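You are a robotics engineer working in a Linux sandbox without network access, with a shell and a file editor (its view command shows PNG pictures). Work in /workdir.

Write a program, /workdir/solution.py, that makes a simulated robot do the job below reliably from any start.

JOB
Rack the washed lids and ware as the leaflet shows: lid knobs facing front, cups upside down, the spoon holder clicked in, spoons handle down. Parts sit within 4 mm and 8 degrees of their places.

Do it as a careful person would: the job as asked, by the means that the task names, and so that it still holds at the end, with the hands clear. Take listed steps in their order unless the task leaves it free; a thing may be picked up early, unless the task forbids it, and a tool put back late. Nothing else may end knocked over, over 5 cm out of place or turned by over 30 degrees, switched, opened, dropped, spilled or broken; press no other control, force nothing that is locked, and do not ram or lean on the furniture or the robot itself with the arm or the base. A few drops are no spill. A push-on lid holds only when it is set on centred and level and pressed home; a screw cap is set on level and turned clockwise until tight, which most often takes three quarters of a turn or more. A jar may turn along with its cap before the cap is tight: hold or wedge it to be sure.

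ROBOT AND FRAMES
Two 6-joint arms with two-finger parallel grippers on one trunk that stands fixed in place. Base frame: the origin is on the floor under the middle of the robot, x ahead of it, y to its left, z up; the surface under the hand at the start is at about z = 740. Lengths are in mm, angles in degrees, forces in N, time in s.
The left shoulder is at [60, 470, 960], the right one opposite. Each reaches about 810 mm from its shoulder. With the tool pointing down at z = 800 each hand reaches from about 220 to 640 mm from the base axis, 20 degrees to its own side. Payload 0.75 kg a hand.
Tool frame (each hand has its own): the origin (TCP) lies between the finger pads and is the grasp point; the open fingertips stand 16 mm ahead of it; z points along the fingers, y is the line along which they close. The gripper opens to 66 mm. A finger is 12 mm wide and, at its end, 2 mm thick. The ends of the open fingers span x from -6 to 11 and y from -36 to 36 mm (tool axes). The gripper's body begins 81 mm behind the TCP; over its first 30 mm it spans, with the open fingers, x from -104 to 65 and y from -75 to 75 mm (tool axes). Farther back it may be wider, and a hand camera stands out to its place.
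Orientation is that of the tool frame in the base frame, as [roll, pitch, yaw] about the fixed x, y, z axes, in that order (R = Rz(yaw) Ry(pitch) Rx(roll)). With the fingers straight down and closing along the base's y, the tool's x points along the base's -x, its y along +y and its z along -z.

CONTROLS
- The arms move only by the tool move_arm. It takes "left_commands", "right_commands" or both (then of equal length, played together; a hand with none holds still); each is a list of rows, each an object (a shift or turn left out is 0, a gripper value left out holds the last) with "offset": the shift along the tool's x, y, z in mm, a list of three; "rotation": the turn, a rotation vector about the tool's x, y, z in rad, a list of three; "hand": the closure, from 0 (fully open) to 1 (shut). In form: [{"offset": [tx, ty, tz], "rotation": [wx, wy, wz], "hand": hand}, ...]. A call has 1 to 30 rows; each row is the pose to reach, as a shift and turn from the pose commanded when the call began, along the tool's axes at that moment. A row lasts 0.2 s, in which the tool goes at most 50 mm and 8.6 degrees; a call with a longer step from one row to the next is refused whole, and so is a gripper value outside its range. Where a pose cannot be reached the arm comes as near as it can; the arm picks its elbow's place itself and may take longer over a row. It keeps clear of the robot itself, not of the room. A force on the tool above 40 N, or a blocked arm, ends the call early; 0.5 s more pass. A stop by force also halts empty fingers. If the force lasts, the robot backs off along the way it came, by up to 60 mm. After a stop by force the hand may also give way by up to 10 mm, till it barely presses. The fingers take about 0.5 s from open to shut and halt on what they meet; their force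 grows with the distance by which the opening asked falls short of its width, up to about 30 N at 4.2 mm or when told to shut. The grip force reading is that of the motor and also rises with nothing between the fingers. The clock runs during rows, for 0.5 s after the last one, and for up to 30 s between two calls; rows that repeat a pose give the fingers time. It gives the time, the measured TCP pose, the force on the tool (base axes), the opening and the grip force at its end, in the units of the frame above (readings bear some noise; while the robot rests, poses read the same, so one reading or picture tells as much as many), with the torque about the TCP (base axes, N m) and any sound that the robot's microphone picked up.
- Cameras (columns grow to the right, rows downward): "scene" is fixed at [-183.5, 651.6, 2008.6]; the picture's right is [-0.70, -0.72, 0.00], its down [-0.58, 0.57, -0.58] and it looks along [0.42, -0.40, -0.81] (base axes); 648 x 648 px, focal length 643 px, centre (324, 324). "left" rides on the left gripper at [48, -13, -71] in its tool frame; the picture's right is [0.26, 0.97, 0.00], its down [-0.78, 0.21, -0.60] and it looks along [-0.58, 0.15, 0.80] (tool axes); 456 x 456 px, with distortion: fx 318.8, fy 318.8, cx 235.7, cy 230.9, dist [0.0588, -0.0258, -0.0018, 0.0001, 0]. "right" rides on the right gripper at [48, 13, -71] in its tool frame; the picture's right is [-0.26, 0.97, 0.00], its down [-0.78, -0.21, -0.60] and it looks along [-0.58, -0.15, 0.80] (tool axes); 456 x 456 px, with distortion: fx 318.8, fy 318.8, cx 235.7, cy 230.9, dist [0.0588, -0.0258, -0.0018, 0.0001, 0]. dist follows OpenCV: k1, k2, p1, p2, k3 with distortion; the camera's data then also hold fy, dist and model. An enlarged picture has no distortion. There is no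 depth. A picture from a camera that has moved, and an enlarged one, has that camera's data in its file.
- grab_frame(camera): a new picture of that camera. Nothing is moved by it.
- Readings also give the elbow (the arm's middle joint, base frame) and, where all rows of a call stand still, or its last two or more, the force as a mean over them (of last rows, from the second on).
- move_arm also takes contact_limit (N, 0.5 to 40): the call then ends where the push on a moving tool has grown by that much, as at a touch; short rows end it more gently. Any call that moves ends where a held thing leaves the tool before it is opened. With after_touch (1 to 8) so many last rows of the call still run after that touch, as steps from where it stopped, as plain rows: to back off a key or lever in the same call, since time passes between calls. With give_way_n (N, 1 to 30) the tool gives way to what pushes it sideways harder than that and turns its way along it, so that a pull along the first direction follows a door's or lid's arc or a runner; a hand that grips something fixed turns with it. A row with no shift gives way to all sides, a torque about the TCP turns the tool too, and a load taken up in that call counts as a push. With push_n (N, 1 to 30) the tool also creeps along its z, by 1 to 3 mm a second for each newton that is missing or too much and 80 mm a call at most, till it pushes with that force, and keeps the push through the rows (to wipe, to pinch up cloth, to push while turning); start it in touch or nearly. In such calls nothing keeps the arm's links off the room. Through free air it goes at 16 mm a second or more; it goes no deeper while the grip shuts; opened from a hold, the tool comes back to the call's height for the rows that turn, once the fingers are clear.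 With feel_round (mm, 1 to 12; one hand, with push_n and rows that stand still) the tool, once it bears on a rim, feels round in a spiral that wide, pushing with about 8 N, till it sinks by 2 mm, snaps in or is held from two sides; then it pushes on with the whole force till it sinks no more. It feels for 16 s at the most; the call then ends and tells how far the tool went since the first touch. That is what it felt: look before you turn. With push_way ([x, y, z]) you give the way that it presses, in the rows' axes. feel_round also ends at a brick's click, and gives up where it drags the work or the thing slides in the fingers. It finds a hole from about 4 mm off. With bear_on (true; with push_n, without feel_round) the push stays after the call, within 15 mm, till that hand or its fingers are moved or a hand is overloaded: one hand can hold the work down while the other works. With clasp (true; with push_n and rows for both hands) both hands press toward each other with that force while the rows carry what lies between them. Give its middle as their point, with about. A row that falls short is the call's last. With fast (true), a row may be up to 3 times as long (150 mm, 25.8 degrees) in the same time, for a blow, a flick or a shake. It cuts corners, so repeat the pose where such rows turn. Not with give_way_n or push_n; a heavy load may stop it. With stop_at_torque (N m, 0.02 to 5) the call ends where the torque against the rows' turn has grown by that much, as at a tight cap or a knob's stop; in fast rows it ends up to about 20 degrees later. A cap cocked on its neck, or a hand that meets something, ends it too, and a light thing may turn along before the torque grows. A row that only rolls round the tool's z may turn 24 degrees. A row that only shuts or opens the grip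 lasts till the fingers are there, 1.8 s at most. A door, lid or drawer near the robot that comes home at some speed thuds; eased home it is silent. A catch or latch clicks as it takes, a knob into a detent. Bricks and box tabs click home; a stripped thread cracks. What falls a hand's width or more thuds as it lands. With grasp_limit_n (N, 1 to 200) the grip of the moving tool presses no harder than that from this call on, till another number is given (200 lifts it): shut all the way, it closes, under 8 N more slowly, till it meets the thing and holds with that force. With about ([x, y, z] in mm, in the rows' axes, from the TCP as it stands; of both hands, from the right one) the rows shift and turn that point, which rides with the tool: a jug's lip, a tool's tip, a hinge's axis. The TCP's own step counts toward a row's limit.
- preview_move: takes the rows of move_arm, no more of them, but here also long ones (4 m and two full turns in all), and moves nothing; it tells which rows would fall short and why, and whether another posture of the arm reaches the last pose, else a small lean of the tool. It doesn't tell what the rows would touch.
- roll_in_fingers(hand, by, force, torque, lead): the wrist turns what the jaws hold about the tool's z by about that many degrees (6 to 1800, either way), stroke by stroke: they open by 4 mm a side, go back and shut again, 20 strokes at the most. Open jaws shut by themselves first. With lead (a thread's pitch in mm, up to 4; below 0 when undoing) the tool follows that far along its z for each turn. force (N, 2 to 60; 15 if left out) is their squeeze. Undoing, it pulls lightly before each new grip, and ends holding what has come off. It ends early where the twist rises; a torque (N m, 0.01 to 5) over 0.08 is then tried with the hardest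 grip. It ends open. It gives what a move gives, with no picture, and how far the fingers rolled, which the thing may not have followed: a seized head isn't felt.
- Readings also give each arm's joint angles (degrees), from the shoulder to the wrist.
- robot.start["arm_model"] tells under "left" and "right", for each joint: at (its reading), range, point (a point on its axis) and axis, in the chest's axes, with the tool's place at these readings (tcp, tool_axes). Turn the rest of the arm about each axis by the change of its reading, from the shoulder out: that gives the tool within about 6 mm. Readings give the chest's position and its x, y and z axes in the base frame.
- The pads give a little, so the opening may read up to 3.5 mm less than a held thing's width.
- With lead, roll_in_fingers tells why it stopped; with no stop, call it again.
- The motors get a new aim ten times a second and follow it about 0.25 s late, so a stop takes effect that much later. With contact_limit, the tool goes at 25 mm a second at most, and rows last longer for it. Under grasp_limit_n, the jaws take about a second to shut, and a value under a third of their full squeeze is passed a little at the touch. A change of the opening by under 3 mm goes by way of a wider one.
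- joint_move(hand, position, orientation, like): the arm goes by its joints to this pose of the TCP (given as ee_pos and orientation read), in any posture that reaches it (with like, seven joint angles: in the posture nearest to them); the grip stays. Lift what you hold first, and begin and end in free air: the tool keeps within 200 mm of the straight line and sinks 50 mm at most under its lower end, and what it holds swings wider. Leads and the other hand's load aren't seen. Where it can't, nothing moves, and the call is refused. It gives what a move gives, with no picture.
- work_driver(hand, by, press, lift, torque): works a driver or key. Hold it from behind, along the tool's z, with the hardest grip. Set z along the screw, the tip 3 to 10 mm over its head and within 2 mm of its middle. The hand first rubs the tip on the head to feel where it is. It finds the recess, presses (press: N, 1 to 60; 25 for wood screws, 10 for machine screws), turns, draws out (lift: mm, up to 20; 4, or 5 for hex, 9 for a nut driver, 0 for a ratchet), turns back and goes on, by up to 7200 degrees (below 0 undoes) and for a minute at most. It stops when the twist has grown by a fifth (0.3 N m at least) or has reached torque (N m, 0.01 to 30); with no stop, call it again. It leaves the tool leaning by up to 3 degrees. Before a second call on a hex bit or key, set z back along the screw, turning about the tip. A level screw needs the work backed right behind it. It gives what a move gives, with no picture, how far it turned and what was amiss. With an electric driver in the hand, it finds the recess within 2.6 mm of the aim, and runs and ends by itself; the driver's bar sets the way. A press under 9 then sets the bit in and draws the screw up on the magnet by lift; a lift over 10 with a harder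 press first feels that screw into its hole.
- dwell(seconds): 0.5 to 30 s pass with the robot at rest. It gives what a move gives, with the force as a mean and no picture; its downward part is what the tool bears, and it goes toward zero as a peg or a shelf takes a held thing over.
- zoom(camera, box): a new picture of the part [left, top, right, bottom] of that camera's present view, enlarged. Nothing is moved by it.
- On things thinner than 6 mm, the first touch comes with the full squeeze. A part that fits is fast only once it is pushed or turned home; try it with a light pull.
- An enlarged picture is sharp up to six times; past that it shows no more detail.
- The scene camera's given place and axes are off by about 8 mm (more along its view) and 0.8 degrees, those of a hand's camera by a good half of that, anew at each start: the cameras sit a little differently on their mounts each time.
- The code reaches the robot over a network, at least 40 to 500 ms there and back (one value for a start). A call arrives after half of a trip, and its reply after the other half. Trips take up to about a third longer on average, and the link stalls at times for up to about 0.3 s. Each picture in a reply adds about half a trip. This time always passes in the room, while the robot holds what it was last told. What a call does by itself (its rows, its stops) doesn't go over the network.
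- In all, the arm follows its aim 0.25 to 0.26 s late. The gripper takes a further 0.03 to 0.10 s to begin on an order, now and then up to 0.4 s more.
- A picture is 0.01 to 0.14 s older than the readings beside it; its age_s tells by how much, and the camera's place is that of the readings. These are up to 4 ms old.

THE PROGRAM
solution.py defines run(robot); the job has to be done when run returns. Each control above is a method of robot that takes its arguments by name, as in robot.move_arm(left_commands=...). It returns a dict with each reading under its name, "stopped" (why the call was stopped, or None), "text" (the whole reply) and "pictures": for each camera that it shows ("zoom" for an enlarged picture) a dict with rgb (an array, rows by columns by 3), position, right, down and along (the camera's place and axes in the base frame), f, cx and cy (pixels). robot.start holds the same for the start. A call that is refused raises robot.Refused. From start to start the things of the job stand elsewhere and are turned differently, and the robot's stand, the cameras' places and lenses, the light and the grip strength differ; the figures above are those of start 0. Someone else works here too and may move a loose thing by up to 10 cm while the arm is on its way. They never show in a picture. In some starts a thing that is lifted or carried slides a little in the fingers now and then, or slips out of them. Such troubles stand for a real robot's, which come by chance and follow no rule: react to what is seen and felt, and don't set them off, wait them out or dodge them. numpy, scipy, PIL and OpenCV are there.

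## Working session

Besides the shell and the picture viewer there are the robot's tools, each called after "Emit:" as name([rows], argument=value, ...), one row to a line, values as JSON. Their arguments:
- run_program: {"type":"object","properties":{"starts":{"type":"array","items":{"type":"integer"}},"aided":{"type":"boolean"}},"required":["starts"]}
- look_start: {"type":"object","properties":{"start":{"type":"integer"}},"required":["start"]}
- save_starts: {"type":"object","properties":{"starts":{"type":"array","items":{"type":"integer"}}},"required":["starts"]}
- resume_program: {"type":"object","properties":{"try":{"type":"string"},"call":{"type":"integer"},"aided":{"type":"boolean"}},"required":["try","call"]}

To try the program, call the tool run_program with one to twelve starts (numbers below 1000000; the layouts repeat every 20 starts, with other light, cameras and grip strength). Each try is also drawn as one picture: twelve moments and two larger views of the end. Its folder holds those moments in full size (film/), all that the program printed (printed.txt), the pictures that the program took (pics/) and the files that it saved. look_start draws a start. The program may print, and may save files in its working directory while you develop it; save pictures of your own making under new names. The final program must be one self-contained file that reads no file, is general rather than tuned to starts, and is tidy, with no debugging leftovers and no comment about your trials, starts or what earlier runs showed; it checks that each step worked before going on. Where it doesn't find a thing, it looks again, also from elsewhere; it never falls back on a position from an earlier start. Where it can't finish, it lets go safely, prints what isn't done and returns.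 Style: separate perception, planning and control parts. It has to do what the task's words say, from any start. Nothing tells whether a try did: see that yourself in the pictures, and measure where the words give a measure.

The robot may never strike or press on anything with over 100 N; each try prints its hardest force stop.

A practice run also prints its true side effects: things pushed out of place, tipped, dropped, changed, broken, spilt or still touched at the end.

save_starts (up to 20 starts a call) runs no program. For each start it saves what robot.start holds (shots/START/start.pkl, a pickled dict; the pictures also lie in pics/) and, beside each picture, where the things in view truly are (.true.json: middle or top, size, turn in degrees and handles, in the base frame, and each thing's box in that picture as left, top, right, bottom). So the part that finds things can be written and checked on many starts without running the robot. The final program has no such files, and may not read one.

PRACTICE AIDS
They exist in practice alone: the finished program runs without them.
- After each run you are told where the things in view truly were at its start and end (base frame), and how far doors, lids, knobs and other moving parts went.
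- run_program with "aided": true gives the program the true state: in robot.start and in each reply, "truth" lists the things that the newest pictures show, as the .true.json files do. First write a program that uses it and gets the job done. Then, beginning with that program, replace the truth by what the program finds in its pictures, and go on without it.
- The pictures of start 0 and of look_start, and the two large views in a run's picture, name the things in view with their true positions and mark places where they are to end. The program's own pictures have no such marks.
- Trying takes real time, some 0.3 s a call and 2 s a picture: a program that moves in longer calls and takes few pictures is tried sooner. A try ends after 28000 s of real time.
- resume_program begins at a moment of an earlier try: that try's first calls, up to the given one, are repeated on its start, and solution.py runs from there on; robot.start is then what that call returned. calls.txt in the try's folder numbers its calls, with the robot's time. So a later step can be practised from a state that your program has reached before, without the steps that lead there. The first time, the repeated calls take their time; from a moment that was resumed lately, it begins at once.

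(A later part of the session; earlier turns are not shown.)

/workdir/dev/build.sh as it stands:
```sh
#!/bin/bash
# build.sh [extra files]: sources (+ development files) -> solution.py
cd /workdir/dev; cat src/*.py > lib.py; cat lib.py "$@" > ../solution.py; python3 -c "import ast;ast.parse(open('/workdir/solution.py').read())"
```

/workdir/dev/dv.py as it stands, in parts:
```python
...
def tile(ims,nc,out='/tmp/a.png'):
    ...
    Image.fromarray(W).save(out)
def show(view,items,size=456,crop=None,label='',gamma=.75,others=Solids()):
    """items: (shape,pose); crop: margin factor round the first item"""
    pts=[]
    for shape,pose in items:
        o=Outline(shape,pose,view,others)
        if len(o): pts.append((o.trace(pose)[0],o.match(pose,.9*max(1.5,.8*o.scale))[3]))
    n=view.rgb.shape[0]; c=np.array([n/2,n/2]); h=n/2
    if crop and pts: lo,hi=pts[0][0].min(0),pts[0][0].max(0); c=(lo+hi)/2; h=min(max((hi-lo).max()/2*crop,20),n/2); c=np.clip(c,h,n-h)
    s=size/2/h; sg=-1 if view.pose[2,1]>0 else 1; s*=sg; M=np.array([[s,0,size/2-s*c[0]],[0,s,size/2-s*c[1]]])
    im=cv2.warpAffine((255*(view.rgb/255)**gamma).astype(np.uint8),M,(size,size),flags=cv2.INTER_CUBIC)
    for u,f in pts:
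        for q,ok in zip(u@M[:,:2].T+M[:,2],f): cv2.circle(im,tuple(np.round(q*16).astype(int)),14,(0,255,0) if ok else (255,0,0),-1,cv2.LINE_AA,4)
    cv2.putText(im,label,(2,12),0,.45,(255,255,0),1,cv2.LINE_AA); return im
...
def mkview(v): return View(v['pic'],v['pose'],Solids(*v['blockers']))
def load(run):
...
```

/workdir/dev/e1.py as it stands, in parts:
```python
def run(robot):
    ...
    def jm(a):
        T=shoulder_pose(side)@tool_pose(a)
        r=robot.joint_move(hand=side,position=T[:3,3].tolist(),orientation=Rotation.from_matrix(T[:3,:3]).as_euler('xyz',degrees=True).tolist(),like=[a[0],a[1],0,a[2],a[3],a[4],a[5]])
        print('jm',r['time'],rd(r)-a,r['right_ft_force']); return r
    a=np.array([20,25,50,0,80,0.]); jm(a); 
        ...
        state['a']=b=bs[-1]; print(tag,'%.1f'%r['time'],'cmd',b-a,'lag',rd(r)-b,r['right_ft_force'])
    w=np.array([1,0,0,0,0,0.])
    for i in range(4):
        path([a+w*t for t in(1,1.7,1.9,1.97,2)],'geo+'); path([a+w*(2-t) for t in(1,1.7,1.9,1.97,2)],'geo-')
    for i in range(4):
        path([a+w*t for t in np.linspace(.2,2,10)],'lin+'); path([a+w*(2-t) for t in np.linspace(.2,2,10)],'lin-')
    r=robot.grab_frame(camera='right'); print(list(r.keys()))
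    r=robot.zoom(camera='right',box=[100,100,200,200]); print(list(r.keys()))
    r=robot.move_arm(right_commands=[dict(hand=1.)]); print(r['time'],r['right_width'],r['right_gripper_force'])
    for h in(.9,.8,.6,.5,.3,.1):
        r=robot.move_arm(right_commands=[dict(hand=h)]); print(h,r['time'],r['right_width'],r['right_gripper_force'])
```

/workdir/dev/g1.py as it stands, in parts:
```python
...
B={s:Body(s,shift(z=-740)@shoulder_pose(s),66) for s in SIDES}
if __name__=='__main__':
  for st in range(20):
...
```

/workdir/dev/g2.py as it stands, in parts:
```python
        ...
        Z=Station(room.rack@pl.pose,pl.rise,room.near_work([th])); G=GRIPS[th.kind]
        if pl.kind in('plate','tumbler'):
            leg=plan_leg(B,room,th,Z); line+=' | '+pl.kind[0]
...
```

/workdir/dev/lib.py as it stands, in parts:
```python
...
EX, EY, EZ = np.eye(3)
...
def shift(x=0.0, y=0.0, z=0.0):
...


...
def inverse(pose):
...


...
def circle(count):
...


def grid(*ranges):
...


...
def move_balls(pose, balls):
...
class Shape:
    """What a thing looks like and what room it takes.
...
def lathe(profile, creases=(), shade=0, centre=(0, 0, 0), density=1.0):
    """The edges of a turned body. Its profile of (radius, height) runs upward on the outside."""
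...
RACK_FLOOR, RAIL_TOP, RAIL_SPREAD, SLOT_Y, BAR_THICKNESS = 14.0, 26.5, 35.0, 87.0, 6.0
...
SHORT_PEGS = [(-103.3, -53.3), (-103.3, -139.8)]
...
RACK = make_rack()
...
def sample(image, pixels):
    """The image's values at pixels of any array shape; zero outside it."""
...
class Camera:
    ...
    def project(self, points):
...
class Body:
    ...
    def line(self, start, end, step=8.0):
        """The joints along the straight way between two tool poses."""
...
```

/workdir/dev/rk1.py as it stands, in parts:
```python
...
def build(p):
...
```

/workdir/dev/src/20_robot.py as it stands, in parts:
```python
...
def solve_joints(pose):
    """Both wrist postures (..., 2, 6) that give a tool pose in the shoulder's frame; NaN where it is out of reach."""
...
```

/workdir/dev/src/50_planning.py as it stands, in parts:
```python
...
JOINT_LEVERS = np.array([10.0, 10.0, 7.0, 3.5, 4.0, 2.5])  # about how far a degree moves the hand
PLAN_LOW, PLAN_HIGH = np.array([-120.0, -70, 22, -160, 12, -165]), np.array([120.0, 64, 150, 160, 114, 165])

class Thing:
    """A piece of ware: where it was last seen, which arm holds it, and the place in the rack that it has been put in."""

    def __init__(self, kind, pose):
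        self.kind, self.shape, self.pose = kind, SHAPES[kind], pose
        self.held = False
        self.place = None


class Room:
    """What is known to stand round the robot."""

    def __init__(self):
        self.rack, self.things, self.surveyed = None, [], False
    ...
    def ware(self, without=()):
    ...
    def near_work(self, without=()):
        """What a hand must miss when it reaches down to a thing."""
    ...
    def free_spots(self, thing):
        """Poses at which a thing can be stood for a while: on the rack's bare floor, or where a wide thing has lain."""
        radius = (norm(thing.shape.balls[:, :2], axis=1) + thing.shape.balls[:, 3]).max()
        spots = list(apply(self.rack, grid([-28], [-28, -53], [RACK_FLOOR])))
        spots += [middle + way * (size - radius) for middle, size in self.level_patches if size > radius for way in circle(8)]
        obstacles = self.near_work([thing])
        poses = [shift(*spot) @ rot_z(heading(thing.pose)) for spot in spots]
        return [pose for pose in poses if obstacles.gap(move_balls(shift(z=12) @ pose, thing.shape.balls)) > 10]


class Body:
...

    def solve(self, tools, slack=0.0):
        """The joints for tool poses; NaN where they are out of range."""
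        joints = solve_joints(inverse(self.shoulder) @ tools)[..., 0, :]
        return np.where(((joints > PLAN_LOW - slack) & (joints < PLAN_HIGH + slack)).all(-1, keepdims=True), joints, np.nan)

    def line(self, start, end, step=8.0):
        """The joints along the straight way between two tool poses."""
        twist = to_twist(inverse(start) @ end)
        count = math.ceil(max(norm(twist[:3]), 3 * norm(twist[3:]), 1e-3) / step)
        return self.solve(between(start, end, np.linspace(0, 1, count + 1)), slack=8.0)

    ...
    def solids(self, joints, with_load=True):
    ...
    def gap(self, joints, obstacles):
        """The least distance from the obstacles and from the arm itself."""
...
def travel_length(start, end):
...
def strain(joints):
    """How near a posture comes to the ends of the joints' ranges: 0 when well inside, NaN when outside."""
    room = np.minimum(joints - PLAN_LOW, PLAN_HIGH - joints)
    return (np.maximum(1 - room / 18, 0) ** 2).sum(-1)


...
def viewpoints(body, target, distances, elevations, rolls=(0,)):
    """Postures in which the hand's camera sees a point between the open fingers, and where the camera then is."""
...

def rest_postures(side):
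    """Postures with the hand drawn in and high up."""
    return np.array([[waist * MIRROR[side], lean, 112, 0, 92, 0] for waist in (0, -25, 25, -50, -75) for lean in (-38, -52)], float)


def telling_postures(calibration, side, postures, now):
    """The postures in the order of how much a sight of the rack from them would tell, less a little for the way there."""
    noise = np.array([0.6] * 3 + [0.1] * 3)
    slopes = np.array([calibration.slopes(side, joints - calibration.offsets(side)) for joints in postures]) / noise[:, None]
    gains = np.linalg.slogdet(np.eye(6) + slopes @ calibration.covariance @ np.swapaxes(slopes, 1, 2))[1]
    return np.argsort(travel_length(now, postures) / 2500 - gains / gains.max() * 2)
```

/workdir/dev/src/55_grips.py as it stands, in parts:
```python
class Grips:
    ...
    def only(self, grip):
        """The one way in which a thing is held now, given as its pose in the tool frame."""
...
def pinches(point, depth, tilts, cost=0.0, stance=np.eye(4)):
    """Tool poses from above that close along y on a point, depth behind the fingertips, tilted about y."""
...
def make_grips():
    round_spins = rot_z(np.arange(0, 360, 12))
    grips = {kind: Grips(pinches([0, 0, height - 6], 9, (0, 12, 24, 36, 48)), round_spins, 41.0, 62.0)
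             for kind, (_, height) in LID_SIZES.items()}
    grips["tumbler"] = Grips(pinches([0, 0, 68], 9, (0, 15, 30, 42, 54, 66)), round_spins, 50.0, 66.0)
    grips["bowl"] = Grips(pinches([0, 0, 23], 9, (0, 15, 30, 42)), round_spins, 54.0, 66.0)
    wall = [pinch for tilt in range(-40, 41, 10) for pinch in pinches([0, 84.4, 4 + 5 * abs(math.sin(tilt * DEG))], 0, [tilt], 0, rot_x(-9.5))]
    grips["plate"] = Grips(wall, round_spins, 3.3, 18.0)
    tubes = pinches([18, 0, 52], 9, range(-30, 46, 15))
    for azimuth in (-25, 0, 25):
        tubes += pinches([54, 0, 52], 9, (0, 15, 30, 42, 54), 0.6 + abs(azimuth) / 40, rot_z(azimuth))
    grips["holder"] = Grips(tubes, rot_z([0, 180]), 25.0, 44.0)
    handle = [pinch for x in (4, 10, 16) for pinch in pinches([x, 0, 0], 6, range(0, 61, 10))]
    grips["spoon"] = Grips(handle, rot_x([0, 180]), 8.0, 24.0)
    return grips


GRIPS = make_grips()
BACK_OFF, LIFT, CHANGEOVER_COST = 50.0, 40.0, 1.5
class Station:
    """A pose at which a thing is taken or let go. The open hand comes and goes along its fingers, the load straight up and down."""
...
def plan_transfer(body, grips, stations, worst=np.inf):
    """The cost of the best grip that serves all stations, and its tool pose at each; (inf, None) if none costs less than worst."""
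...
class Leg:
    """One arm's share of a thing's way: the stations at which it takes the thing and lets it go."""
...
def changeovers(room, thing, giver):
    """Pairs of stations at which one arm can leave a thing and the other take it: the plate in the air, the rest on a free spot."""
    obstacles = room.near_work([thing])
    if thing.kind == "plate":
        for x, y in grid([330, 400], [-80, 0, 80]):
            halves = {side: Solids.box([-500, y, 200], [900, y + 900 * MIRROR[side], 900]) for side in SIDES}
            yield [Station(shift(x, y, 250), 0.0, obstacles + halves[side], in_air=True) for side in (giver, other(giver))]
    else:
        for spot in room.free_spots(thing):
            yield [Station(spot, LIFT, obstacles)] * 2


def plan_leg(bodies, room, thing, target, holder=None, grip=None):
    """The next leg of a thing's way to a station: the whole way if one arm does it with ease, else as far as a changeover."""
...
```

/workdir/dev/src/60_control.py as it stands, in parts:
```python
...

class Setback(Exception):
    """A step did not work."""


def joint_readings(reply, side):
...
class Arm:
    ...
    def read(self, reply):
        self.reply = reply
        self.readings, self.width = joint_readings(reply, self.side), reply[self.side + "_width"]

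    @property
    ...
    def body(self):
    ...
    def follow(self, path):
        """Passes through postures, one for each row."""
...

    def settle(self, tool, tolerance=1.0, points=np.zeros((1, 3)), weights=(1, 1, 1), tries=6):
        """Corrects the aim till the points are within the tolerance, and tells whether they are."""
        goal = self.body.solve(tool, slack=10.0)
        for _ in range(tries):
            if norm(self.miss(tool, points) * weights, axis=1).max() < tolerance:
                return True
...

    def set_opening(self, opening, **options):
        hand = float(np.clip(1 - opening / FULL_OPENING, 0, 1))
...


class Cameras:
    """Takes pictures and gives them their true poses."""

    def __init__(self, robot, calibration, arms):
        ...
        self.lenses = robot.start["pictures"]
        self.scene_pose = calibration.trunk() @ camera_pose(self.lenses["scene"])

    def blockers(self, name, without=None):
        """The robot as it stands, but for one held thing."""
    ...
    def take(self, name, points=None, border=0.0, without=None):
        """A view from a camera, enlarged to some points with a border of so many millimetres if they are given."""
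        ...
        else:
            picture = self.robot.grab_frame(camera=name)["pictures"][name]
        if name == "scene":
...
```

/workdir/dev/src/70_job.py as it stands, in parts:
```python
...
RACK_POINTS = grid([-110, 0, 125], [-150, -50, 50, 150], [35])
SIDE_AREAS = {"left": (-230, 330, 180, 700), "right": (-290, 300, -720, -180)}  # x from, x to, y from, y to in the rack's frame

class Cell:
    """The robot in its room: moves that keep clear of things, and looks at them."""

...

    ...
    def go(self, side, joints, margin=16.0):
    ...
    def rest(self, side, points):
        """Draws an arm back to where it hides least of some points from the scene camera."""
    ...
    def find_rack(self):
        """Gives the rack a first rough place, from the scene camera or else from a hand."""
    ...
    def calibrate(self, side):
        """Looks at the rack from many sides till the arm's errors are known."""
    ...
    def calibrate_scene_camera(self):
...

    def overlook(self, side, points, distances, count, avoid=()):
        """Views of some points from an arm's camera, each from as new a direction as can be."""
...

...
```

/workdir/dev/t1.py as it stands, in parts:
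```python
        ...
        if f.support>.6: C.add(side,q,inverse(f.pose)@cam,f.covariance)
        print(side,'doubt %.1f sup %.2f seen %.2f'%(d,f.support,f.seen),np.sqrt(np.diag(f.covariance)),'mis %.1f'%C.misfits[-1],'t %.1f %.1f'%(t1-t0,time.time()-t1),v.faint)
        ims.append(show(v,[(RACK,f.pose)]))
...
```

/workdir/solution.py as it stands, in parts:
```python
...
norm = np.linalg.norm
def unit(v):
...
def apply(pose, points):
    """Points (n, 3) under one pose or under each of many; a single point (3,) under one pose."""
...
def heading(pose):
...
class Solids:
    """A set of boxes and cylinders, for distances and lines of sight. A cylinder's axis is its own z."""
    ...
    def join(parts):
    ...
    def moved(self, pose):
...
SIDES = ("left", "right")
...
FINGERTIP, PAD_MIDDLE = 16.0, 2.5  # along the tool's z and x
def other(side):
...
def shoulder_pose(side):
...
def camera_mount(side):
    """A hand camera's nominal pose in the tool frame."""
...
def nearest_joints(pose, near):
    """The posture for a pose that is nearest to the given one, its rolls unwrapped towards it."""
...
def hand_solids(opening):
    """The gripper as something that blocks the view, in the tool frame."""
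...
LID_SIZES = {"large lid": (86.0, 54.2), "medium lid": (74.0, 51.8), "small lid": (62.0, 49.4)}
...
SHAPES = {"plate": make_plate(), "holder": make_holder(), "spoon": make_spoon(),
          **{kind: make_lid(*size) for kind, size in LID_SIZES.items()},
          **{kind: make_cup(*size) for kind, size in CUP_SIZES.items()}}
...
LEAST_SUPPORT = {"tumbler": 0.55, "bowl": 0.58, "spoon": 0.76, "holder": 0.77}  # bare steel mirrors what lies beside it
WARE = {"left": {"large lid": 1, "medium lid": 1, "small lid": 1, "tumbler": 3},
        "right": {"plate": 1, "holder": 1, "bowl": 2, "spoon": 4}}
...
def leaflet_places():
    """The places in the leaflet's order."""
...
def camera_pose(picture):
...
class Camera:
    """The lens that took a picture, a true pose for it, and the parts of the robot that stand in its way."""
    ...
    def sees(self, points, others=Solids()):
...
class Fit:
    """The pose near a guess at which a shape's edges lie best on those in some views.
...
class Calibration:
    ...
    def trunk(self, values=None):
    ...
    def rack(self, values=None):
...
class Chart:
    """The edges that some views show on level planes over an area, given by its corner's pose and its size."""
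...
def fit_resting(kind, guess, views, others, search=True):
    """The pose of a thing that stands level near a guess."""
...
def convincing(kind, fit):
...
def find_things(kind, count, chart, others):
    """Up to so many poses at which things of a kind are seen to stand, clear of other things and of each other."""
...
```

```bash
cd /workdir/dev; python3 - <<'EOF'
p='/workdir/dev/src/50_planning.py'; s=open(p).read()
s=s.replace("PLAN_LOW, PLAN_HIGH = np.array([-120.0, -70, 22, -160, 12, -165]), np.array([120.0, 64, 150, 160, 114, 165])",
"PLAN_LOW, PLAN_HIGH = np.array([-120.0, -70, 22, -160, 11, -165]), np.array([120.0, 68, 150, 160, 114, 165])\nPLAN_SLACK = np.array([8.0, 1.5, 5, 8, 5, 4])  # how far a correction may go beyond these")
s=s.replace('''    def solve(self, tools, slack=0.0):
        """The joints for tool poses; NaN where they are out of range."""
        joints = solve_joints(inverse(self.shoulder) @ tools)[..., 0, :]
''','''    def solve(self, tools, loosely=False):
        """The joints for tool poses; NaN where they are out of range."""
        joints, slack = solve_joints(inverse(self.shoulder) @ tools)[..., 0, :], PLAN_SLACK * loosely
''')
s=s.replace("slack=8.0)","loosely=True)")
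s=s.replace("room / 18, 0)","room / [18, 8, 18, 18, 14, 18], 0)")
s=s.replace("grid([-28], [-28, -53], [RACK_FLOOR])","[(x, y, RACK_FLOOR) for x, y in [(-28, -30), (-28, -53)] + SHORT_PEGS]")
s=s.replace("obstacles = self.near_work([thing])\n        poses","obstacles = self.ware([thing])\n        poses").replace("move_balls(shift(z=12) @ pose, thing","move_balls(pose, thing")
open(p,'w').write(s)
p='/workdir/dev/src/60_control.py'; s=open(p).read()
s=s.replace("slack=10.0)","loosely=True)"); open(p,'w').write(s)
p='/workdir/dev/src/55_grips.py'; s=open(p).read()
s=s.replace("pinches([0, 0, 68], 9, (0, 15, 30, 42, 54, 66))","pinches([0, 0, 72], 8, (0, 15, 30, 40, 48, 56, 64, 72))")
s=s.replace("np.arange(0, 360, 12)","np.arange(0, 360, 8)")
open(p,'w').write(s)
p='/workdir/dev/g2.py'; s=open(p).read()
s=s.replace("if pl.kind in('plate','tumbler')","if pl.kind in('tumbler',)"); open(p,'w').write(s)
EOF
./build.sh; python3 g2.py
```

```text
 0  464   62 | t l 0.7 | t l 1.3 | t l 0.5 1s
 1  512   -3 | t l 0.1 [-103  -53] 0.3 | t l 0.1 [-103  -53] 0.1 | t l 1.1 2s
 2  521   45 | t l 0.1 [-103  -53] 0.5 | t l 0.1 [-103  -53] 0.2 | t l 0.5 1s
 3  520  -50 | t l 0.3 [-103  -53] 0.2 | t l 0.3 [-103  -53] 0.1 | t l 0.3 [-103  -53] 0.0 2s
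 4  491    8 | t l 0.1 [-103  -53] 0.3 | t l 0.1 [-103  -53] 0.1 | t l 0.8 2s
 5  512   -3 | t l 0.1 [-103  -53] 0.3 | t l 0.1 [-103  -53] 0.1 | t l 2.0 2s
 6  445   40 | t l 0.7 | t l 1.5 | t l 0.5 1s
 7  528   20 | t l 0.1 [-103  -53] 0.3 | t l 0.1 [-103  -53] 0.2 | t l 0.9 1s
 8  524    0 | t l 0.3 [-103  -53] 0.3 | t l 0.3 [-103  -53] 0.1 | t l 2.4 2s
 9  520   52 | t l 1.8 | t l 0.1 [-103  -53] 0.3 | t l 1.8 2s
10  471   50 | t l 0.8 | t l 0.3 [-28 -30] 0.1 | t l 0.5 1s
11  521  -32 | t l 0.3 [-103  -53] 0.3 | t l 0.3 [-103  -53] 0.1 | t l 0.3 [-103  -53] 0.0 3s
12  466   37 | t l 0.8 | t l 0.0 [-103  -53] 0.1 | t l 0.5 1s
13  514  -98 | t l 0.5 [-103  -53] 0.1 | t l 0.5 [-103  -53] 0.0 | t l 0.5 [-103  -53] 0.0 2s
14  453  -45 | t l 0.3 [-103  -53] 0.1 | t l 0.3 [-103  -53] 0.0 | t l 1.5 2s
15  509 -199 | t l 0.0 [-83 294] 0.3 | t l 0.1 [-83 294] 0.3 | t l 0.3 [-83 294] 0.3 2s
16  510  -48 | t l 0.3 [-103  -53] 0.1 | t l 0.3 [-103  -53] 0.0 | t l 0.9 [-103  -53] 0.0 2s
17  474   57 | t l 0.7 | t l 1.4 | t l 0.8 1s
18  457 -138 | t l 0.0 [-76 309] 0.5 | t l 0.0 [-76 309] 0.5 | t l 0.1 [-76 309] 0.5 3s
19  519 -104 | t l 0.6 [-103  -53] 0.1 | t l 0.6 [-103  -53] 0.0 | t l 0.6 [-103  -53] 0.0 2s
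```

```bash
cd /workdir/dev; python3 - <<'EOF'
p='/workdir/dev/src/60_control.py'; s=open(p).read()
s=s.replace('''        self.reply = reply
        self.readings, self.width = joint_readings(reply, self.side), reply[self.side + "_width"]
''','''        self.reply, self.width = reply, reply[self.side + "_width"]
        pose = shift(*reply[self.side + "_ee_pos"])
        pose[:3, :3] = Rotation.from_euler("xyz", reply[self.side + "_orientation"], degrees=True).as_matrix()
        self.readings = nearest_joints(inverse(shoulder_pose(self.side)) @ pose, joint_readings(reply, self.side))
''')
a=s.index("    def settle("); b=s.index("    def set_opening")
s=s[:a]+'''    def steer(self, tool):
        """Trims the aims by what the joints now lack of a tool pose."""
        errors = np.nan_to_num(self.body.solve(tool, loosely=True) - self.joints)
        self.trim = np.clip(self.trim + np.where(errors * self.push > 0, 0.85, 0.5) * errors, -1.0, 1.0)

    def settle(self, tool, tolerance=1.0, points=np.zeros((1, 3)), weights=(1, 1, 1), tries=5):
        """Corrects the aim till the points are within the tolerance, and gives how far off they stay."""
        for attempt in range(tries + 1):
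            miss = norm(self.miss(tool, points) * weights, axis=1).max()
            if miss < tolerance or attempt == tries:
                return miss
            self.steer(tool)
            self.follow(self.body.solve(tool, loosely=True)[None])

    def let_down(self, tool, heights, points):
        """Goes down through heights over a tool pose, steering at each, and gives the height at which it ends or is held up."""
        for height in heights:
            self.slide(shift(z=height) @ tool)
            lag = self.miss(shift(z=height) @ tool, points)[:, 2].mean()
            if lag > HELD_UP:
                break
            self.steer(shift(z=height + lag * (0.4 if height > 8 else 1.0)) @ tool)
        return height + lag

'''+s[b:]
s=s.replace('''class Setback(Exception):''','''HELD_UP = 4.0  # a tool that stays this far above its aim is resting on something


class Setback(Exception):''')
s=s.replace("self.scene_pose = calibration.trunk() @ camera_pose(self.lenses[\"scene\"])","self.scene_pose, self.scene_trusted = calibration.trunk() @ camera_pose(self.lenses[\"scene\"]), False")
open(p,'w').write(s)

p='/workdir/dev/src/70_job.py'; s=open(p).read()
a=s.index("    def overlook(")
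s=s[:a]+'''    def overlook(self, side, points, distances, count=1, earlier=(), subject=None, margin=22.0, zoom=True):
        """Views of some points from an arm's camera, each as clear and from as new a direction as can be."""
        arm, partner, target, views = self.arms[side], self.arms[other(side)], points.mean(0), []
        postures, eyes = viewpoints(arm.body, target, distances, [25, 40, 54, 66, 78] if subject else [42, 54, 66, 78], [-35, 0, 35])
        ways, earlier = unit(eyes - target), [unit(view.eye - target) for view in earlier]
        obstacles = self.obstacles(side)
        screens = self.room.near_work([subject]) + partner.body.solids(partner.joints, partner.thing is not subject)
        for _ in range(count):
            likeness = np.max([abs(ways @ way) for way in earlier], 0) if earlier else 0.0
            costs = strain(postures) + travel_length(arm.joints, postures) / 4000 + norm(eyes - target, axis=1) / 800
            costs += 1.5 * likeness ** 3 - (0.0 if subject else 0.8) * ways[:, 2]
            index = clearest_view(arm.body, self.cameras.lenses[side], postures, costs, points, screens, obstacles, margin)
            if index is None:
                break
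            self.go(side, postures[index])
            views.append(self.cameras.take(side, points if zoom else None, 35, subject))
            earlier.append(ways[index])
        return views

    def scene_views(self, points, border, subject=None):
        """The scene camera's view of some points, if it can see them."""
        if self.cameras.scene_trusted and self.cameras.camera("scene", subject).sees(points).mean() > 0.2:
            return [self.cameras.take("scene", points, border, subject)]
        return []

    def survey(self, side):
        """Finds the ware on one side of the rack."""
        x0, x1, y0, y1 = SIDE_AREAS[side]
        points = apply(self.room.rack, grid(np.linspace(x0, x1, 5), np.linspace(y0, y1, 5), [30]))
        self.rest(side, points)
        views = self.scene_views(points, 10)
        missing = dict(WARE[side])
        for parts in ((points[:15], points[10:]), (points[0::5], points[4::5], points[20:]), (points[1::5], points[3::5])):
            for part in parts:
                views += self.overlook(side, part, [340, 400], 2 if len(part) > 5 else 1, zoom=False)
            chart = Chart(views, self.room.rack @ shift(x0 - 60, y0 - 40), (x1 - x0 + 100, y1 - y0 + 80))
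            for kind in missing:
                poses = find_things(kind, missing[kind], chart, self.room.near_work()) if missing[kind] else []
                self.room.things += [Thing(kind, pose) for pose in poses]
                missing[kind] -= len(poses)
            if not any(missing.values()):
                break
        self.rest(side, apply(self.room.rack, RACK_POINTS))

    def prepare(self):
        self.find_rack()
        for side in SIDES:
            self.calibrate(side)
            self.rest(side, apply(self.room.rack, RACK_POINTS))
        self.calibrate_scene_camera()
        for side in SIDES:
            self.survey(side)
        self.room.surveyed = True

    def sight(self, thing, views):
        """Updates a resting thing's pose, and tells whether the views show it there or near by."""
        others = self.room.near_work([thing])
        fit = fit_resting(thing.kind, thing.pose, views, others)
        if convincing(thing.kind, fit) and fit.support > LEAST_SUPPORT.get(thing.kind, 0.72) + 0.06:
            thing.pose = fit.pose
            return True
        corner = shift(thing.pose[0, 3] - 220, thing.pose[1, 3] - 220)
        poses = find_things(thing.kind, 1, Chart(views, corner, (440, 440)), self.room.ware([thing])) + [fit.pose] * convincing(thing.kind, fit)
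        thing.pose = poses[0] if poses else thing.pose
        return bool(poses)

    def check_grip(self, side, views):
        """Measures how a held thing sits in the fingers."""
        arm, thing = self.arms[side], self.arms[side].thing
        fit = Fit(thing.shape, arm.tool @ arm.grip, GRIP_SPREAD, views, self.room.near_work(), arm.tool @ shift(PAD_MIDDLE, 0, 8))
        arm.grip, thing.pose = inverse(arm.tool) @ fit.pose, fit.pose
        return fit

    def watch(self, side, thing):
        """Views of a thing that is at one hand: from that hand, from the scene camera and from the other hand."""
        points = thing.points()
        views = [self.cameras.take(side, without=thing)] + self.scene_views(points, 25, thing)
        return views + self.overlook(other(side), points, [230, 320, 420], 1, views[:1], thing, 40.0)


class Job(Cell):
    """Carries the things to their places."""

    def bodies(self):
        return {side: arm.body for side, arm in self.arms.items()}

    def holder(self, thing):
        return next((side for side, arm in self.arms.items() if arm.thing is thing), None)

    def station(self, thing, place):
        return Station(self.room.rack @ place.pose, place.rise, self.room.near_work([thing]))

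    def reach(self, side, tool, tolerance):
        """Brings the open fingers in along their own axis."""
        arm = self.arms[side]
        for back in (14.0, 5.0):
            arm.slide(tool @ shift(z=-back))
            arm.steer(tool @ shift(z=-back))
        arm.slide(tool)
        if arm.settle(tool, tolerance, FINGER_END) > 3.5:
            raise Setback(f"the {side} hand does not get to its grip")

    def pick(self, thing, leg):
        arm, grips, giver = self.arms[leg.side], GRIPS[thing.kind], self.holder(thing)
        arm.set_opening(grips.opening)
        views = []
        if not giver:
            views = self.scene_views(thing.points(), 110) + self.overlook(leg.side, thing.points(), [240, 300], 1, subject=thing, zoom=False)
            if not self.sight(thing, views):
                raise Setback(f"the {thing.kind} is not in sight")
        for _ in range(4):
            expected = leg.start.pose = thing.pose
            _, tools = plan_transfer(arm.body, grips, [leg.start, leg.end])
            if tools is None:
                raise Setback(f"no grip for the {thing.kind}")
            self.go(leg.side, arm.body.solve(tools[0] @ shift(z=-BACK_OFF)))
            if giver:
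                self.check_grip(giver, [self.cameras.take(side, without=thing) for side in SIDES] + self.scene_views(thing.points(), 25, thing))
            elif not self.sight(thing, views + [self.cameras.take(leg.side)]):
                raise Setback(f"the {thing.kind} is not in sight")
            if norm(apply(thing.pose @ inverse(expected), tools[0][:3, 3]) - tools[0][:3, 3]) < 6:
                break
        tool = thing.pose @ inverse(expected) @ tools[0]
        self.reach(leg.side, tool, 1.0)
        arm.set_opening(0.0)
        if giver:
            self.let_go(giver)
        arm.thing, arm.grip, thing.held, thing.place = thing, inverse(tool) @ thing.pose, True, None
        if not giver:
            arm.slide(shift(z=LIFT) @ tool)
        self.check_grip(leg.side, [self.cameras.take(leg.side, without=thing)] + self.scene_views(thing.points(), 25, thing))

    def let_go(self, side):
        arm, thing = self.arms[side], self.arms[side].thing
        thing.pose, thing.held, arm.thing = arm.tool @ arm.grip, False, None
        tool = arm.tool
        arm.set_opening(GRIPS[thing.kind].opening)
        arm.slide(tool @ shift(z=-BACK_OFF))

    def put(self, side, station):
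        arm, thing = self.arms[side], self.arms[side].thing
        _, tools = plan_transfer(arm.body, GRIPS[thing.kind].only(arm.grip), [station])
        goal = tools[0] @ arm.grip
        self.go(side, arm.body.solve(shift(z=station.rise) @ tools[0]))
        thing.pose = arm.tool @ arm.grip
        if station.in_air:
            return
        self.check_grip(side, self.watch(side, thing))
        tool = goal @ inverse(arm.grip)
        points = apply(inverse(tool), lowest_points(apply(goal, thing.shape.balls[:, :3])))
        arm.slide(shift(z=station.rise) @ tool)
        arm.settle(shift(z=station.rise) @ tool, 1.0, points, (1, 1, 0.3))
        height = arm.let_down(tool, np.r_[np.arange(station.rise - 8, 7, -9), np.arange(4, -11, -3)], points)
        arm.slide(shift(z=height - 1.5) @ tool)
        self.let_go(side)
        views = self.watch(side, thing)
        fit = Fit(thing.shape, goal, [2.5, 2.5, 2.5, 4, 4, 4], views, self.room.near_work([thing]))
        thing.pose = fit.pose
        self.rest(other(side), thing.points())

    def bring(self, thing, place):
        while thing.place is not place:
            target = self.station(thing, place)
            leg = plan_leg(self.bodies(), self.room, thing, target)
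            if leg is None:
                raise Setback(f"no way to bring the {thing.kind} to its place")
            self.rest(other(leg.side), thing.points())
            self.pick(thing, leg)
            self.put(leg.side, leg.end)
            if leg.end.in_air:
                taker = other(leg.side)
                self.pick(thing, Leg(taker, leg.end.twin, target))
                self.rest(leg.side, thing.points())
                self.put(taker, target)
            if leg.end is target or leg.end.in_air:
                thing.place = place

    def fill(self, place):
        things = [thing for thing in self.room.things if thing.kind == place.kind and thing.place is None]
        thing = min(things, key=lambda t: t.pose[0, 3])
        if thing.kind in LID_SIZES:
            self.room.level_patches.append((thing.pose[:3, 3].copy(), LID_SIZES[thing.kind][0]))
        self.bring(thing, place)
'''
s=s.replace("class Cell:","GRIP_SPREAD = [2.5, 0.8, 2.5, 3.0, 7.0, 3.0]  # how a thing may have shifted and turned in the fingers\nFINGER_END = np.array([[PAD_MIDDLE, 0, FINGERTIP]])\n\n\nclass Cell:").replace("frame\n\n\nGRIP_SPREAD","frame\nGRIP_SPREAD")
open(p,'w').write(s)

p='/workdir/dev/src/50_planning.py'; s=open(p).read()
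s=s.replace('''        self.place = None

''','''        self.place = None

    def points(self):
        """A few dozen points spread over it."""
        return apply(self.pose, self.shape.balls[::1 + len(self.shape.balls) // 40, :3])

''',1)
s=s.replace('''def rest_postures''','''def clearest_view(body, lens, postures, costs, points, screens, obstacles, margin):
    """The index of the free posture for which its cost and the share of the points that it does not see are least."""
    least, best = np.inf, None
    for index in np.argsort(costs)[:250]:
        if costs[index] >= least:
            break
        tool = body.tool(postures[index])
        camera = Camera(lens, tool @ camera_mount(body.side), hand_solids(body.opening).moved(tool))
        cost = costs[index] + 3 * (1 - camera.sees(points, screens).mean())
        if cost < least and body.gap(postures[index], obstacles) >= margin:
            least, best = cost, index
    return best


def lowest_points(points):
    """Of the points of a thing that is let down, those that go in first."""
    return points[points[:, 2] < points[:, 2].min() + 12]


def rest_postures''')
open(p,'w').write(s)

p='/workdir/dev/src/55_grips.py'; s=open(p).read()
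s=s.replace('''            yield [Station(shift(x, y, 250), 0.0, obstacles + halves[side], in_air=True) for side in (giver, other(giver))]
''','''            pair = [Station(shift(x, y, 250), 0.0, obstacles + halves[side], in_air=True) for side in (giver, other(giver))]
            pair[0].twin = pair[1]
            yield pair
''')
open(p,'w').write(s)
EOF
cat > dbg.py <<'EOF'

import pickle, time, traceback, base64, zlib
np.set_printoptions(precision=1,suppress=True,linewidth=220)
LOG=[]; VIEWS=[]; QUIET=[True]; CALLS=[0]; CHECK={}; MOVES=[]
def slim(view):
    return dict(pic=dict(rgb=view.rgb.astype(np.uint8),f=view.focal,cx=view.centre[0]+.5,cy=view.centre[1]+.5,dist=view.lens),pose=view.pose,blockers=(view.blockers.poses,view.blockers.halves,view.blockers.rounds))
def vid(view):
    if not hasattr(view,'id'): view.id=len(VIEWS); VIEWS.append(slim(view))
    return view.id
def wrap(cls,name):
    def deco(f):
        old=getattr(cls,name); setattr(cls,name,lambda *a,**k:f(old,*a,**k))
    return deco
@wrap(Cameras,'take')
def _(old,self,name,*a,**k):
    v=old(self,name,*a,**k); vid(v); VIEWS[-1]['name']=name; return v
@wrap(Fit,'__init__')
def _(old,self,shape,guess,spread,views,others=Solids(),pivot=None,search=True,**k):
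    old(self,shape,guess,spread,views,others,pivot,search,**k)
    kind=[k for k,s in SHAPES.items() if s is shape]; kind=kind[0] if kind else 'rack'
    if search or kind=='rack':
        LOG.append(dict(kind=kind,guess=guess,spread=spread,views=[vid(v) for v in views],others=(others.poses,others.halves,others.rounds),pivot=pivot,search=search,pose=self.pose,support=self.support,seen=self.seen,call=CALLS[0]))
        if not QUIET[0]: print('  fit#%d'%(len(LOG)-1),kind,LOG[-1]['views'],'sup %.2f'%self.support,(np.array(self.supports)*100).astype(int),'seen %.1f'%self.seen,'tw',self.twist)
@wrap(Arm,'settle')
def _(old,self,tool,tol=1.0,points=np.zeros((1,3)),*a,**k):
    n=CALLS[0]; m0=self.miss(tool,points).mean(0); r=old(self,tool,tol,points,*a,**k); print('  settle',m0,'->',self.miss(tool,points).mean(0),'%d calls'%(CALLS[0]-n)); return r
@wrap(Arm,'let_down')
def _(old,self,tool,heights,points,*a,**k):
    out=[]; sl=self.slide
    def slide(t,*a,**k):
        sl(t,*a,**k); m=self.miss(t,points).mean(0); out.append('%.0f:(%.1f %.1f %.1f|%.0f)'%(t[2,3]-tool[2,3],*m,self.reply[self.side+'_ft_force'][2]))
    self.slide=slide
    try: r=old(self,tool,heights,points,*a,**k)
    finally: del self.slide; print('  down',' '.join(out))
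    return r
@wrap(Arm,'set_opening')
def _(old,self,o,**k):
    old(self,o,**k)
    if o==0: print('  shut: width %.1f force %.1f'%(self.width,self.reply[self.side+'_gripper_force']),'az %.0f el %.0f'%(math.degrees(math.atan2(self.tool[1,2],self.tool[0,2])),math.degrees(math.asin(-self.tool[2,2]))),self.joints.round())
class Proxy:
    def __init__(self,robot): self.robot=robot; self.start=robot.start; self.Refused=robot.Refused
    def __getattr__(self,name):
        def call(**k):
            r=getattr(self.robot,name)(**k); CALLS[0]+=1; t=r['text']
            MOVES.append((CALLS[0],name,k,{a:b for a,b in r.items() if a!='pictures'}))
            extra=[l for l in t.split('\n') if not l.startswith(('left_','right_','time','chest')) and l.strip() and name not in('zoom','grab_frame')]
            if r.get('stopped') or any(w in t.lower() for w in ('click','thud','sound','heard','crack')): print('  !! call',CALLS[0],name,r.get('stopped'),' / '.join(extra)[:400])
            return r
        return call
def snapshot(job):
    A={s:dict({k:v for k,v in a.__dict__.items() if k not in('robot','calibration','thing','reply')},thing=job.room.things.index(a.thing) if a.thing else None) for s,a in job.arms.items()}
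    names=[p.name for p in PLACES]
    return pickle.dumps(dict(call=CALLS[0],cal=job.calibration.__dict__,arms=A,scene=(job.cameras.scene_pose,job.cameras.scene_trusted),lenses={n:dict(p,rgb=np.zeros(np.shape(p['rgb']),np.uint8)) for n,p in job.cameras.lenses.items()},
        room={k:v for k,v in job.room.__dict__.items() if k!='things'},things=[(t.kind,{k:v for k,v in t.__dict__.items() if k not in('shape','place')},t.place.name if t.place else None) for t in job.room.things]))
def restore(robot,blob):
    d=pickle.loads(zlib.decompress(base64.b64decode(blob))); robot.start=dict(robot.start,pictures=d['lenses']); job=Job(robot); CALLS[0]=d['call']
    job.calibration.__dict__.update(d['cal']); job.room.__dict__.update(d['room']); job.cameras.scene_pose,job.cameras.scene_trusted=d['scene']
    for kind,dd,pl in d['things']:
        t=Thing(kind,dd['pose']); t.__dict__.update(dd); t.place=next((p for p in PLACES if p.name==pl),None); job.room.things.append(t)
    for s,a in job.arms.items():
        a.__dict__.update(d['arms'][s]); a.thing=None if a.thing is None else job.room.things[a.thing]
    return job
PLACES=leaflet_places()
def dump(**k): pickle.dump(dict(views=VIEWS,fits=LOG,check=CHECK,moves=MOVES,**k),open('log.pkl','wb'))
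def dev_run(robot,steps,blob=None):
    robot=Proxy(robot); job=None
    try:
        if blob: job=restore(robot,blob)
        else: job=Job(robot); job.prepare(); print('found',len(job.room.things),'rack',job.room.rack[:2,3],'%.1f'%heading(job.room.rack))
        QUIET[0]=False
        for i in steps:
            CHECK[i]=snapshot(job); print('STEP',i,PLACES[i].kind,'call',CALLS[0]); job.fill(PLACES[i])
        CHECK['end']=snapshot(job); print('END call',CALLS[0])
    except Exception: print(traceback.format_exc()[-900:])
    print('cpu %.0f'%time.process_time()); dump(rack=job.room.rack,things=[(t.kind,t.pose) for t in job.room.things])
EOF
cat > mk.py <<'EOF'
"""mk.py STEPS [RUN KEY] [extra.py]: builds solution.py for those steps, resuming from a checkpoint of a run"""
import sys,pickle,glob,base64,zlib,subprocess
extra=[a for a in sys.argv if a.endswith('.py')][1:]; A=[a for a in sys.argv if not a.endswith('.py')]
blob=None
if len(A)>1:
    f=glob.glob('/workdir/runs/%s*/log.pkl'%A[1])[0]; b=pickle.load(open(f,'rb'))['check'][A[2] if A[2]=='end' else int(A[2])]
    blob=base64.b64encode(zlib.compress(b)).decode(); print('try',f.split('/')[-2],'call',pickle.loads(b)['call'])
open('/tmp/run.py','w').write('\ndef run(robot): dev_run(robot,%s,%r)\n'%(A[0],blob))
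subprocess.run(['./build.sh','dbg.py',*extra,'/tmp/run.py'],cwd='/workdir/dev')
EOF
python3 mk.py "[0]"
```

```text
(no output)
```

Emit:
run_program(starts=[3])

```text
start 3: the program ran to its end; ended at 340 s after 121 calls; force stops 0; side effects: none; picture: runs/011_start3/film.png
truly, at the start (base frame, mm): draining rack middle [520.0, -50.0, 786.0], turned -90.0 degrees; side plate middle [636.0, -369.0, 752.0], turned -90.0 degrees; large pot lid middle [638.0, 267.0, 771.0], turned -90.0 degrees; medium pot lid middle [450.0, 257.0, 770.0], turned -90.0 degrees; small pot lid middle [440.0, 425.0, 769.0], turned -90.0 degrees; tea tumbler middle [685.0, 405.0, 786.0], turned -90.0 degrees; tea tumbler middle [573.0, 531.0, 782.0], turned 102.0 degrees; tea tumbler middle [545.0, 395.0, 786.0], turned -90.0 degrees; chutney bowl middle [423.0, -568.0, 761.0], turned -176.0 degrees; chutney bowl middle [672.0, -652.0, 757.0], turned -111.0 degrees; dessert spoon middle [400.0, -356.0, 754.0], turned -90.0 degrees; dessert spoon middle [443.0, -356.0, 754.0], turned -90.0 degrees; dessert spoon middle [486.0, -356.0, 754.0], turned -90.0 degrees; dessert spoon middle [529.0, -356.0, 754.0], turned -90.0 degrees; spoon holder middle [640.0, -535.0, 777.0], turned 0.0 degrees; red tray middle [550.0, 335.0, 745.0], turned -90.0 degrees
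truly, at the end (base frame, mm): draining rack middle [520.0, -50.0, 786.0], turned -90.0 degrees; side plate middle [637.0, 38.0, 847.0], turned 90.0 degrees; large pot lid middle [638.0, 267.0, 771.0], turned -90.0 degrees; small pot lid middle [440.0, 425.0, 769.0], turned -90.0 degrees; tea tumbler middle [685.0, 405.0, 786.0], turned -90.0 degrees; tea tumbler middle [573.0, 531.0, 782.0], turned 102.0 degrees; tea tumbler middle [545.0, 395.0, 786.0], turned -90.0 degrees; chutney bowl middle [423.0, -568.0, 761.0], turned -176.0 degrees; chutney bowl middle [672.0, -652.0, 757.0], turned -111.0 degrees; dessert spoon middle [400.0, -356.0, 754.0], turned -90.0 degrees; dessert spoon middle [443.0, -356.0, 754.0], turned -90.0 degrees; dessert spoon middle [486.0, -356.0, 754.0], turned -90.0 degrees; dessert spoon middle [529.0, -356.0, 754.0], turned -90.0 degrees; spoon holder middle [640.0, -535.0, 777.0], turned 0.0 degrees; leaflet middle [795.0, -50.0, 873.0], turned -90.0 degrees; orange tray middle [550.0, -435.0, 747.0], turned -90.0 degrees
found 14 rack [531.7 -42.5] 0.7
STEP 0 plate call 78
  fit#34 plate [30, 31] sup 0.87 [90 82] seen 1.5 tw [-0.   0.6  0.   0.1  0.5 -0. ]
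  fit#35 plate [30, 31, 32] sup 0.83 [88 81 67] seen 1.8 tw [ 0.1 -0.1 -0.1  0.   0.1  0. ]
  settle [ 1.6  0.3 -0.5] -> [ 0.2 -0.3 -0.3] 1 calls
  shut: width 4.8 force 30.8 az -57 el 80 [ 22.  58.  52. -11.  68.  -6.]
  fit#36 plate [33, 34] sup 0.36 [28 37] seen 0.8 tw [-1.5 -0.2  1.  -3.2  1.3 -3. ]
  fit#37 plate [35, 36, 37] sup 0.52 [61 52 50] seen 2.0 tw [ 0.4  0.4 -1.8 -6.1 -1.3  0.6]
  settle [-1.9 -2.6 -7.8] -> [-0.6 -0.  -0.1] 4 calls
  down 47:(-1.2 0.8 1.7|3) 38:(0.7 -0.8 1.4|2) 29:(0.9 -0.4 -0.4|5) 20:(1.8 0.1 1.3|2) 11:(-0.2 -0.3 -0.5|4) 4:(-0.6 -0.8 -0.8|6) 1:(0.5 0.4 0.1|5) -2:(0.9 1.6 2.8|6) -5:(-0.2 2.4 4.8|4)
  fit#38 plate [38, 39, 40] sup 0.55 [68 40 56] seen 1.8 tw [ 3.1 -0.4 -4.3 -0.1 -4.   2. ]
END call 121
cpu 51
```

```bash
cd /workdir/dev; cat > sf.py <<'EOF'
"""sf.py RUN fit ids...: shows logged fits; env RAW=1 without overlay, SZ size, NC columns"""
from dv import *
import os
L=load(sys.argv[1]); ims=[]
for i in map(int,sys.argv[2:]):
    f=L['fits'][i]; sh=SHAPES.get(f['kind'],RACK)
    for v in f['views']:
        ims.append(show(mkview(L['views'][v]),[(sh,f['pose'])],size=int(os.environ.get('SZ',440)),crop=float(os.environ.get('CROP',1.3)),label='f%d v%d %s'%(i,v,L['views'][v]['name']),others=Solids(*f['others']),raw=os.environ.get('RAW')))
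tile(ims,int(os.environ.get('NC',4)))
EOF
sed -i "s/gamma=.75,others=Solids()):/gamma=.75,others=Solids(),raw=False):/; s/    for u,f in pts:/    for u,f in ([] if raw else pts):/" dv.py; python3 sf.py 011 36 37 38
```

```text
(no output)
```

View /tmp/a.png

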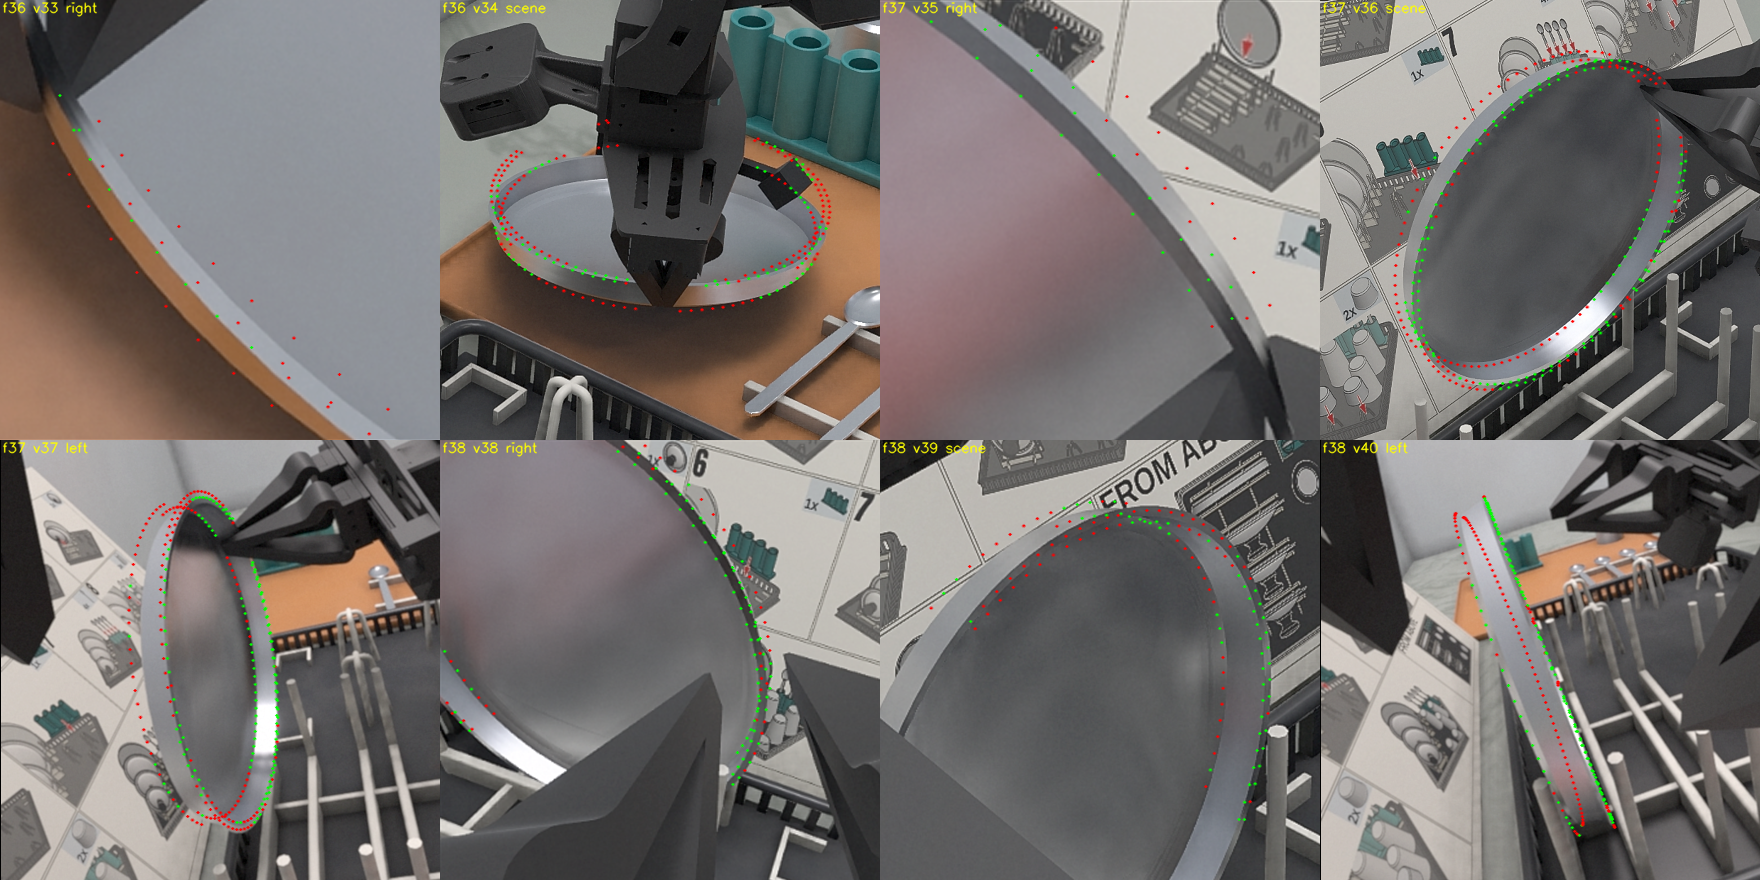

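```bash
cd /workdir/dev; cat > prof.py <<'EOF'
from dv import *
def ringmap(items,rs,zs):
    """items: (view,pose). mean edge alignment of rings"""
    out=np.zeros((len(zs),len(rs))); c=circle(240); tg=np.cross(EZ,c); n=0
    for view,pose in items:
        ok=view.sees(apply(pose,c*rs.mean()+EZ*zs.mean())); 
        if ok.sum()<10: continue
        P=c[ok][None,None]*rs[None,:,None,None]+EZ*zs[:,None,None,None]
        u=view.project(apply(pose,P.reshape(-1,3))); t=view.project(apply(pose,(P+.1*tg[ok]).reshape(-1,3)))-u
        nrm=unit(t[:,::-1]*[1,-1]); g=(sample(view.gx,u)*nrm[:,:1]+sample(view.gy,u)*nrm[:,1:]); g=norm(g,axis=1); s=g/(g+4*view.faint)
        out+=s.reshape(len(zs),len(rs),-1).sum(2); n+=ok.sum()
    return out/n
def draw(M,rs,zs,k=4):
    im=cv2.applyColorMap((255*(M-M.min())/np.ptp(M)).astype(np.uint8)[::-1],cv2.COLORMAP_TURBO)[...,::-1]; im=cv2.resize(im,None,fx=k,fy=k,interpolation=cv2.INTER_LINEAR).copy()
    for r in range(int(np.ceil(rs[0])),int(rs[-1])+1):
        if r%2==0: x=int((r-rs[0])/(rs[1]-rs[0])*k+k/2); cv2.line(im,(x,0),(x,5),(255,255,255)); cv2.putText(im,str(r),(x-8,17),0,.4,(255,255,255))
    for z in range(int(np.ceil(zs[0])),int(zs[-1])+1):
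        if z%2==0: y=int((zs[-1]-z)/(zs[1]-zs[0])*k+k/2); cv2.line(im,(0,y),(5,y),(255,255,255)); cv2.putText(im,str(z),(7,y+4),0,.4,(255,255,255))
    return im
if __name__=='__main__':
    L=load('011'); rim=Shape([lathe([(0,0),(70,0),(88,15.7),(84.8,15.9),(70,2)],creases=(2,3))],Solids()); rim.lines=rim.lines[rim.lines[:,2]>10]; rim.lines[:,6:12]=np.tile(unit(rim.lines[:,6:9]+rim.lines[:,9:12]+3*EZ),2)
    items=[]; rs=np.arange(72,92,.2); zs=np.arange(-4,20,.2); ims=[]
    for i in (34,37,38):
        f=L['fits'][i]; V=[mkview(L['views'][v]) for v in f['views']]
        g=Fit(rim,f['pose'],[2,2,2,2,2,2],V,Solids(*f['others'])); print(g.support,g.supports,g.twist)
        it=[(v,g.pose) for v in V]; items+=it; ims.append(draw(ringmap(it,rs,zs),rs,zs))
    tile(ims+[draw(ringmap(items,rs,zs),rs,zs)],4)
EOF
python3 prof.py
```

```text
0.9657534246575341 [np.float64(0.9479166666666666), np.float64(1.0)] [-0.02  0.05 -0.11  0.03  0.18  0.03]
0.6657754010695187 [np.float64(1.0), np.float64(0.7045454545454546), np.float64(0.5966850828729282)] [ 0.46  0.46 -0.45  0.04  0.   -0.11]
0.6121794871794872 [np.float64(0.8392857142857143), np.float64(0.55), np.float64(0.5681818181818182)] [ 0.74 -0.6   0.35 -0.77 -1.63  0.  ]
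```

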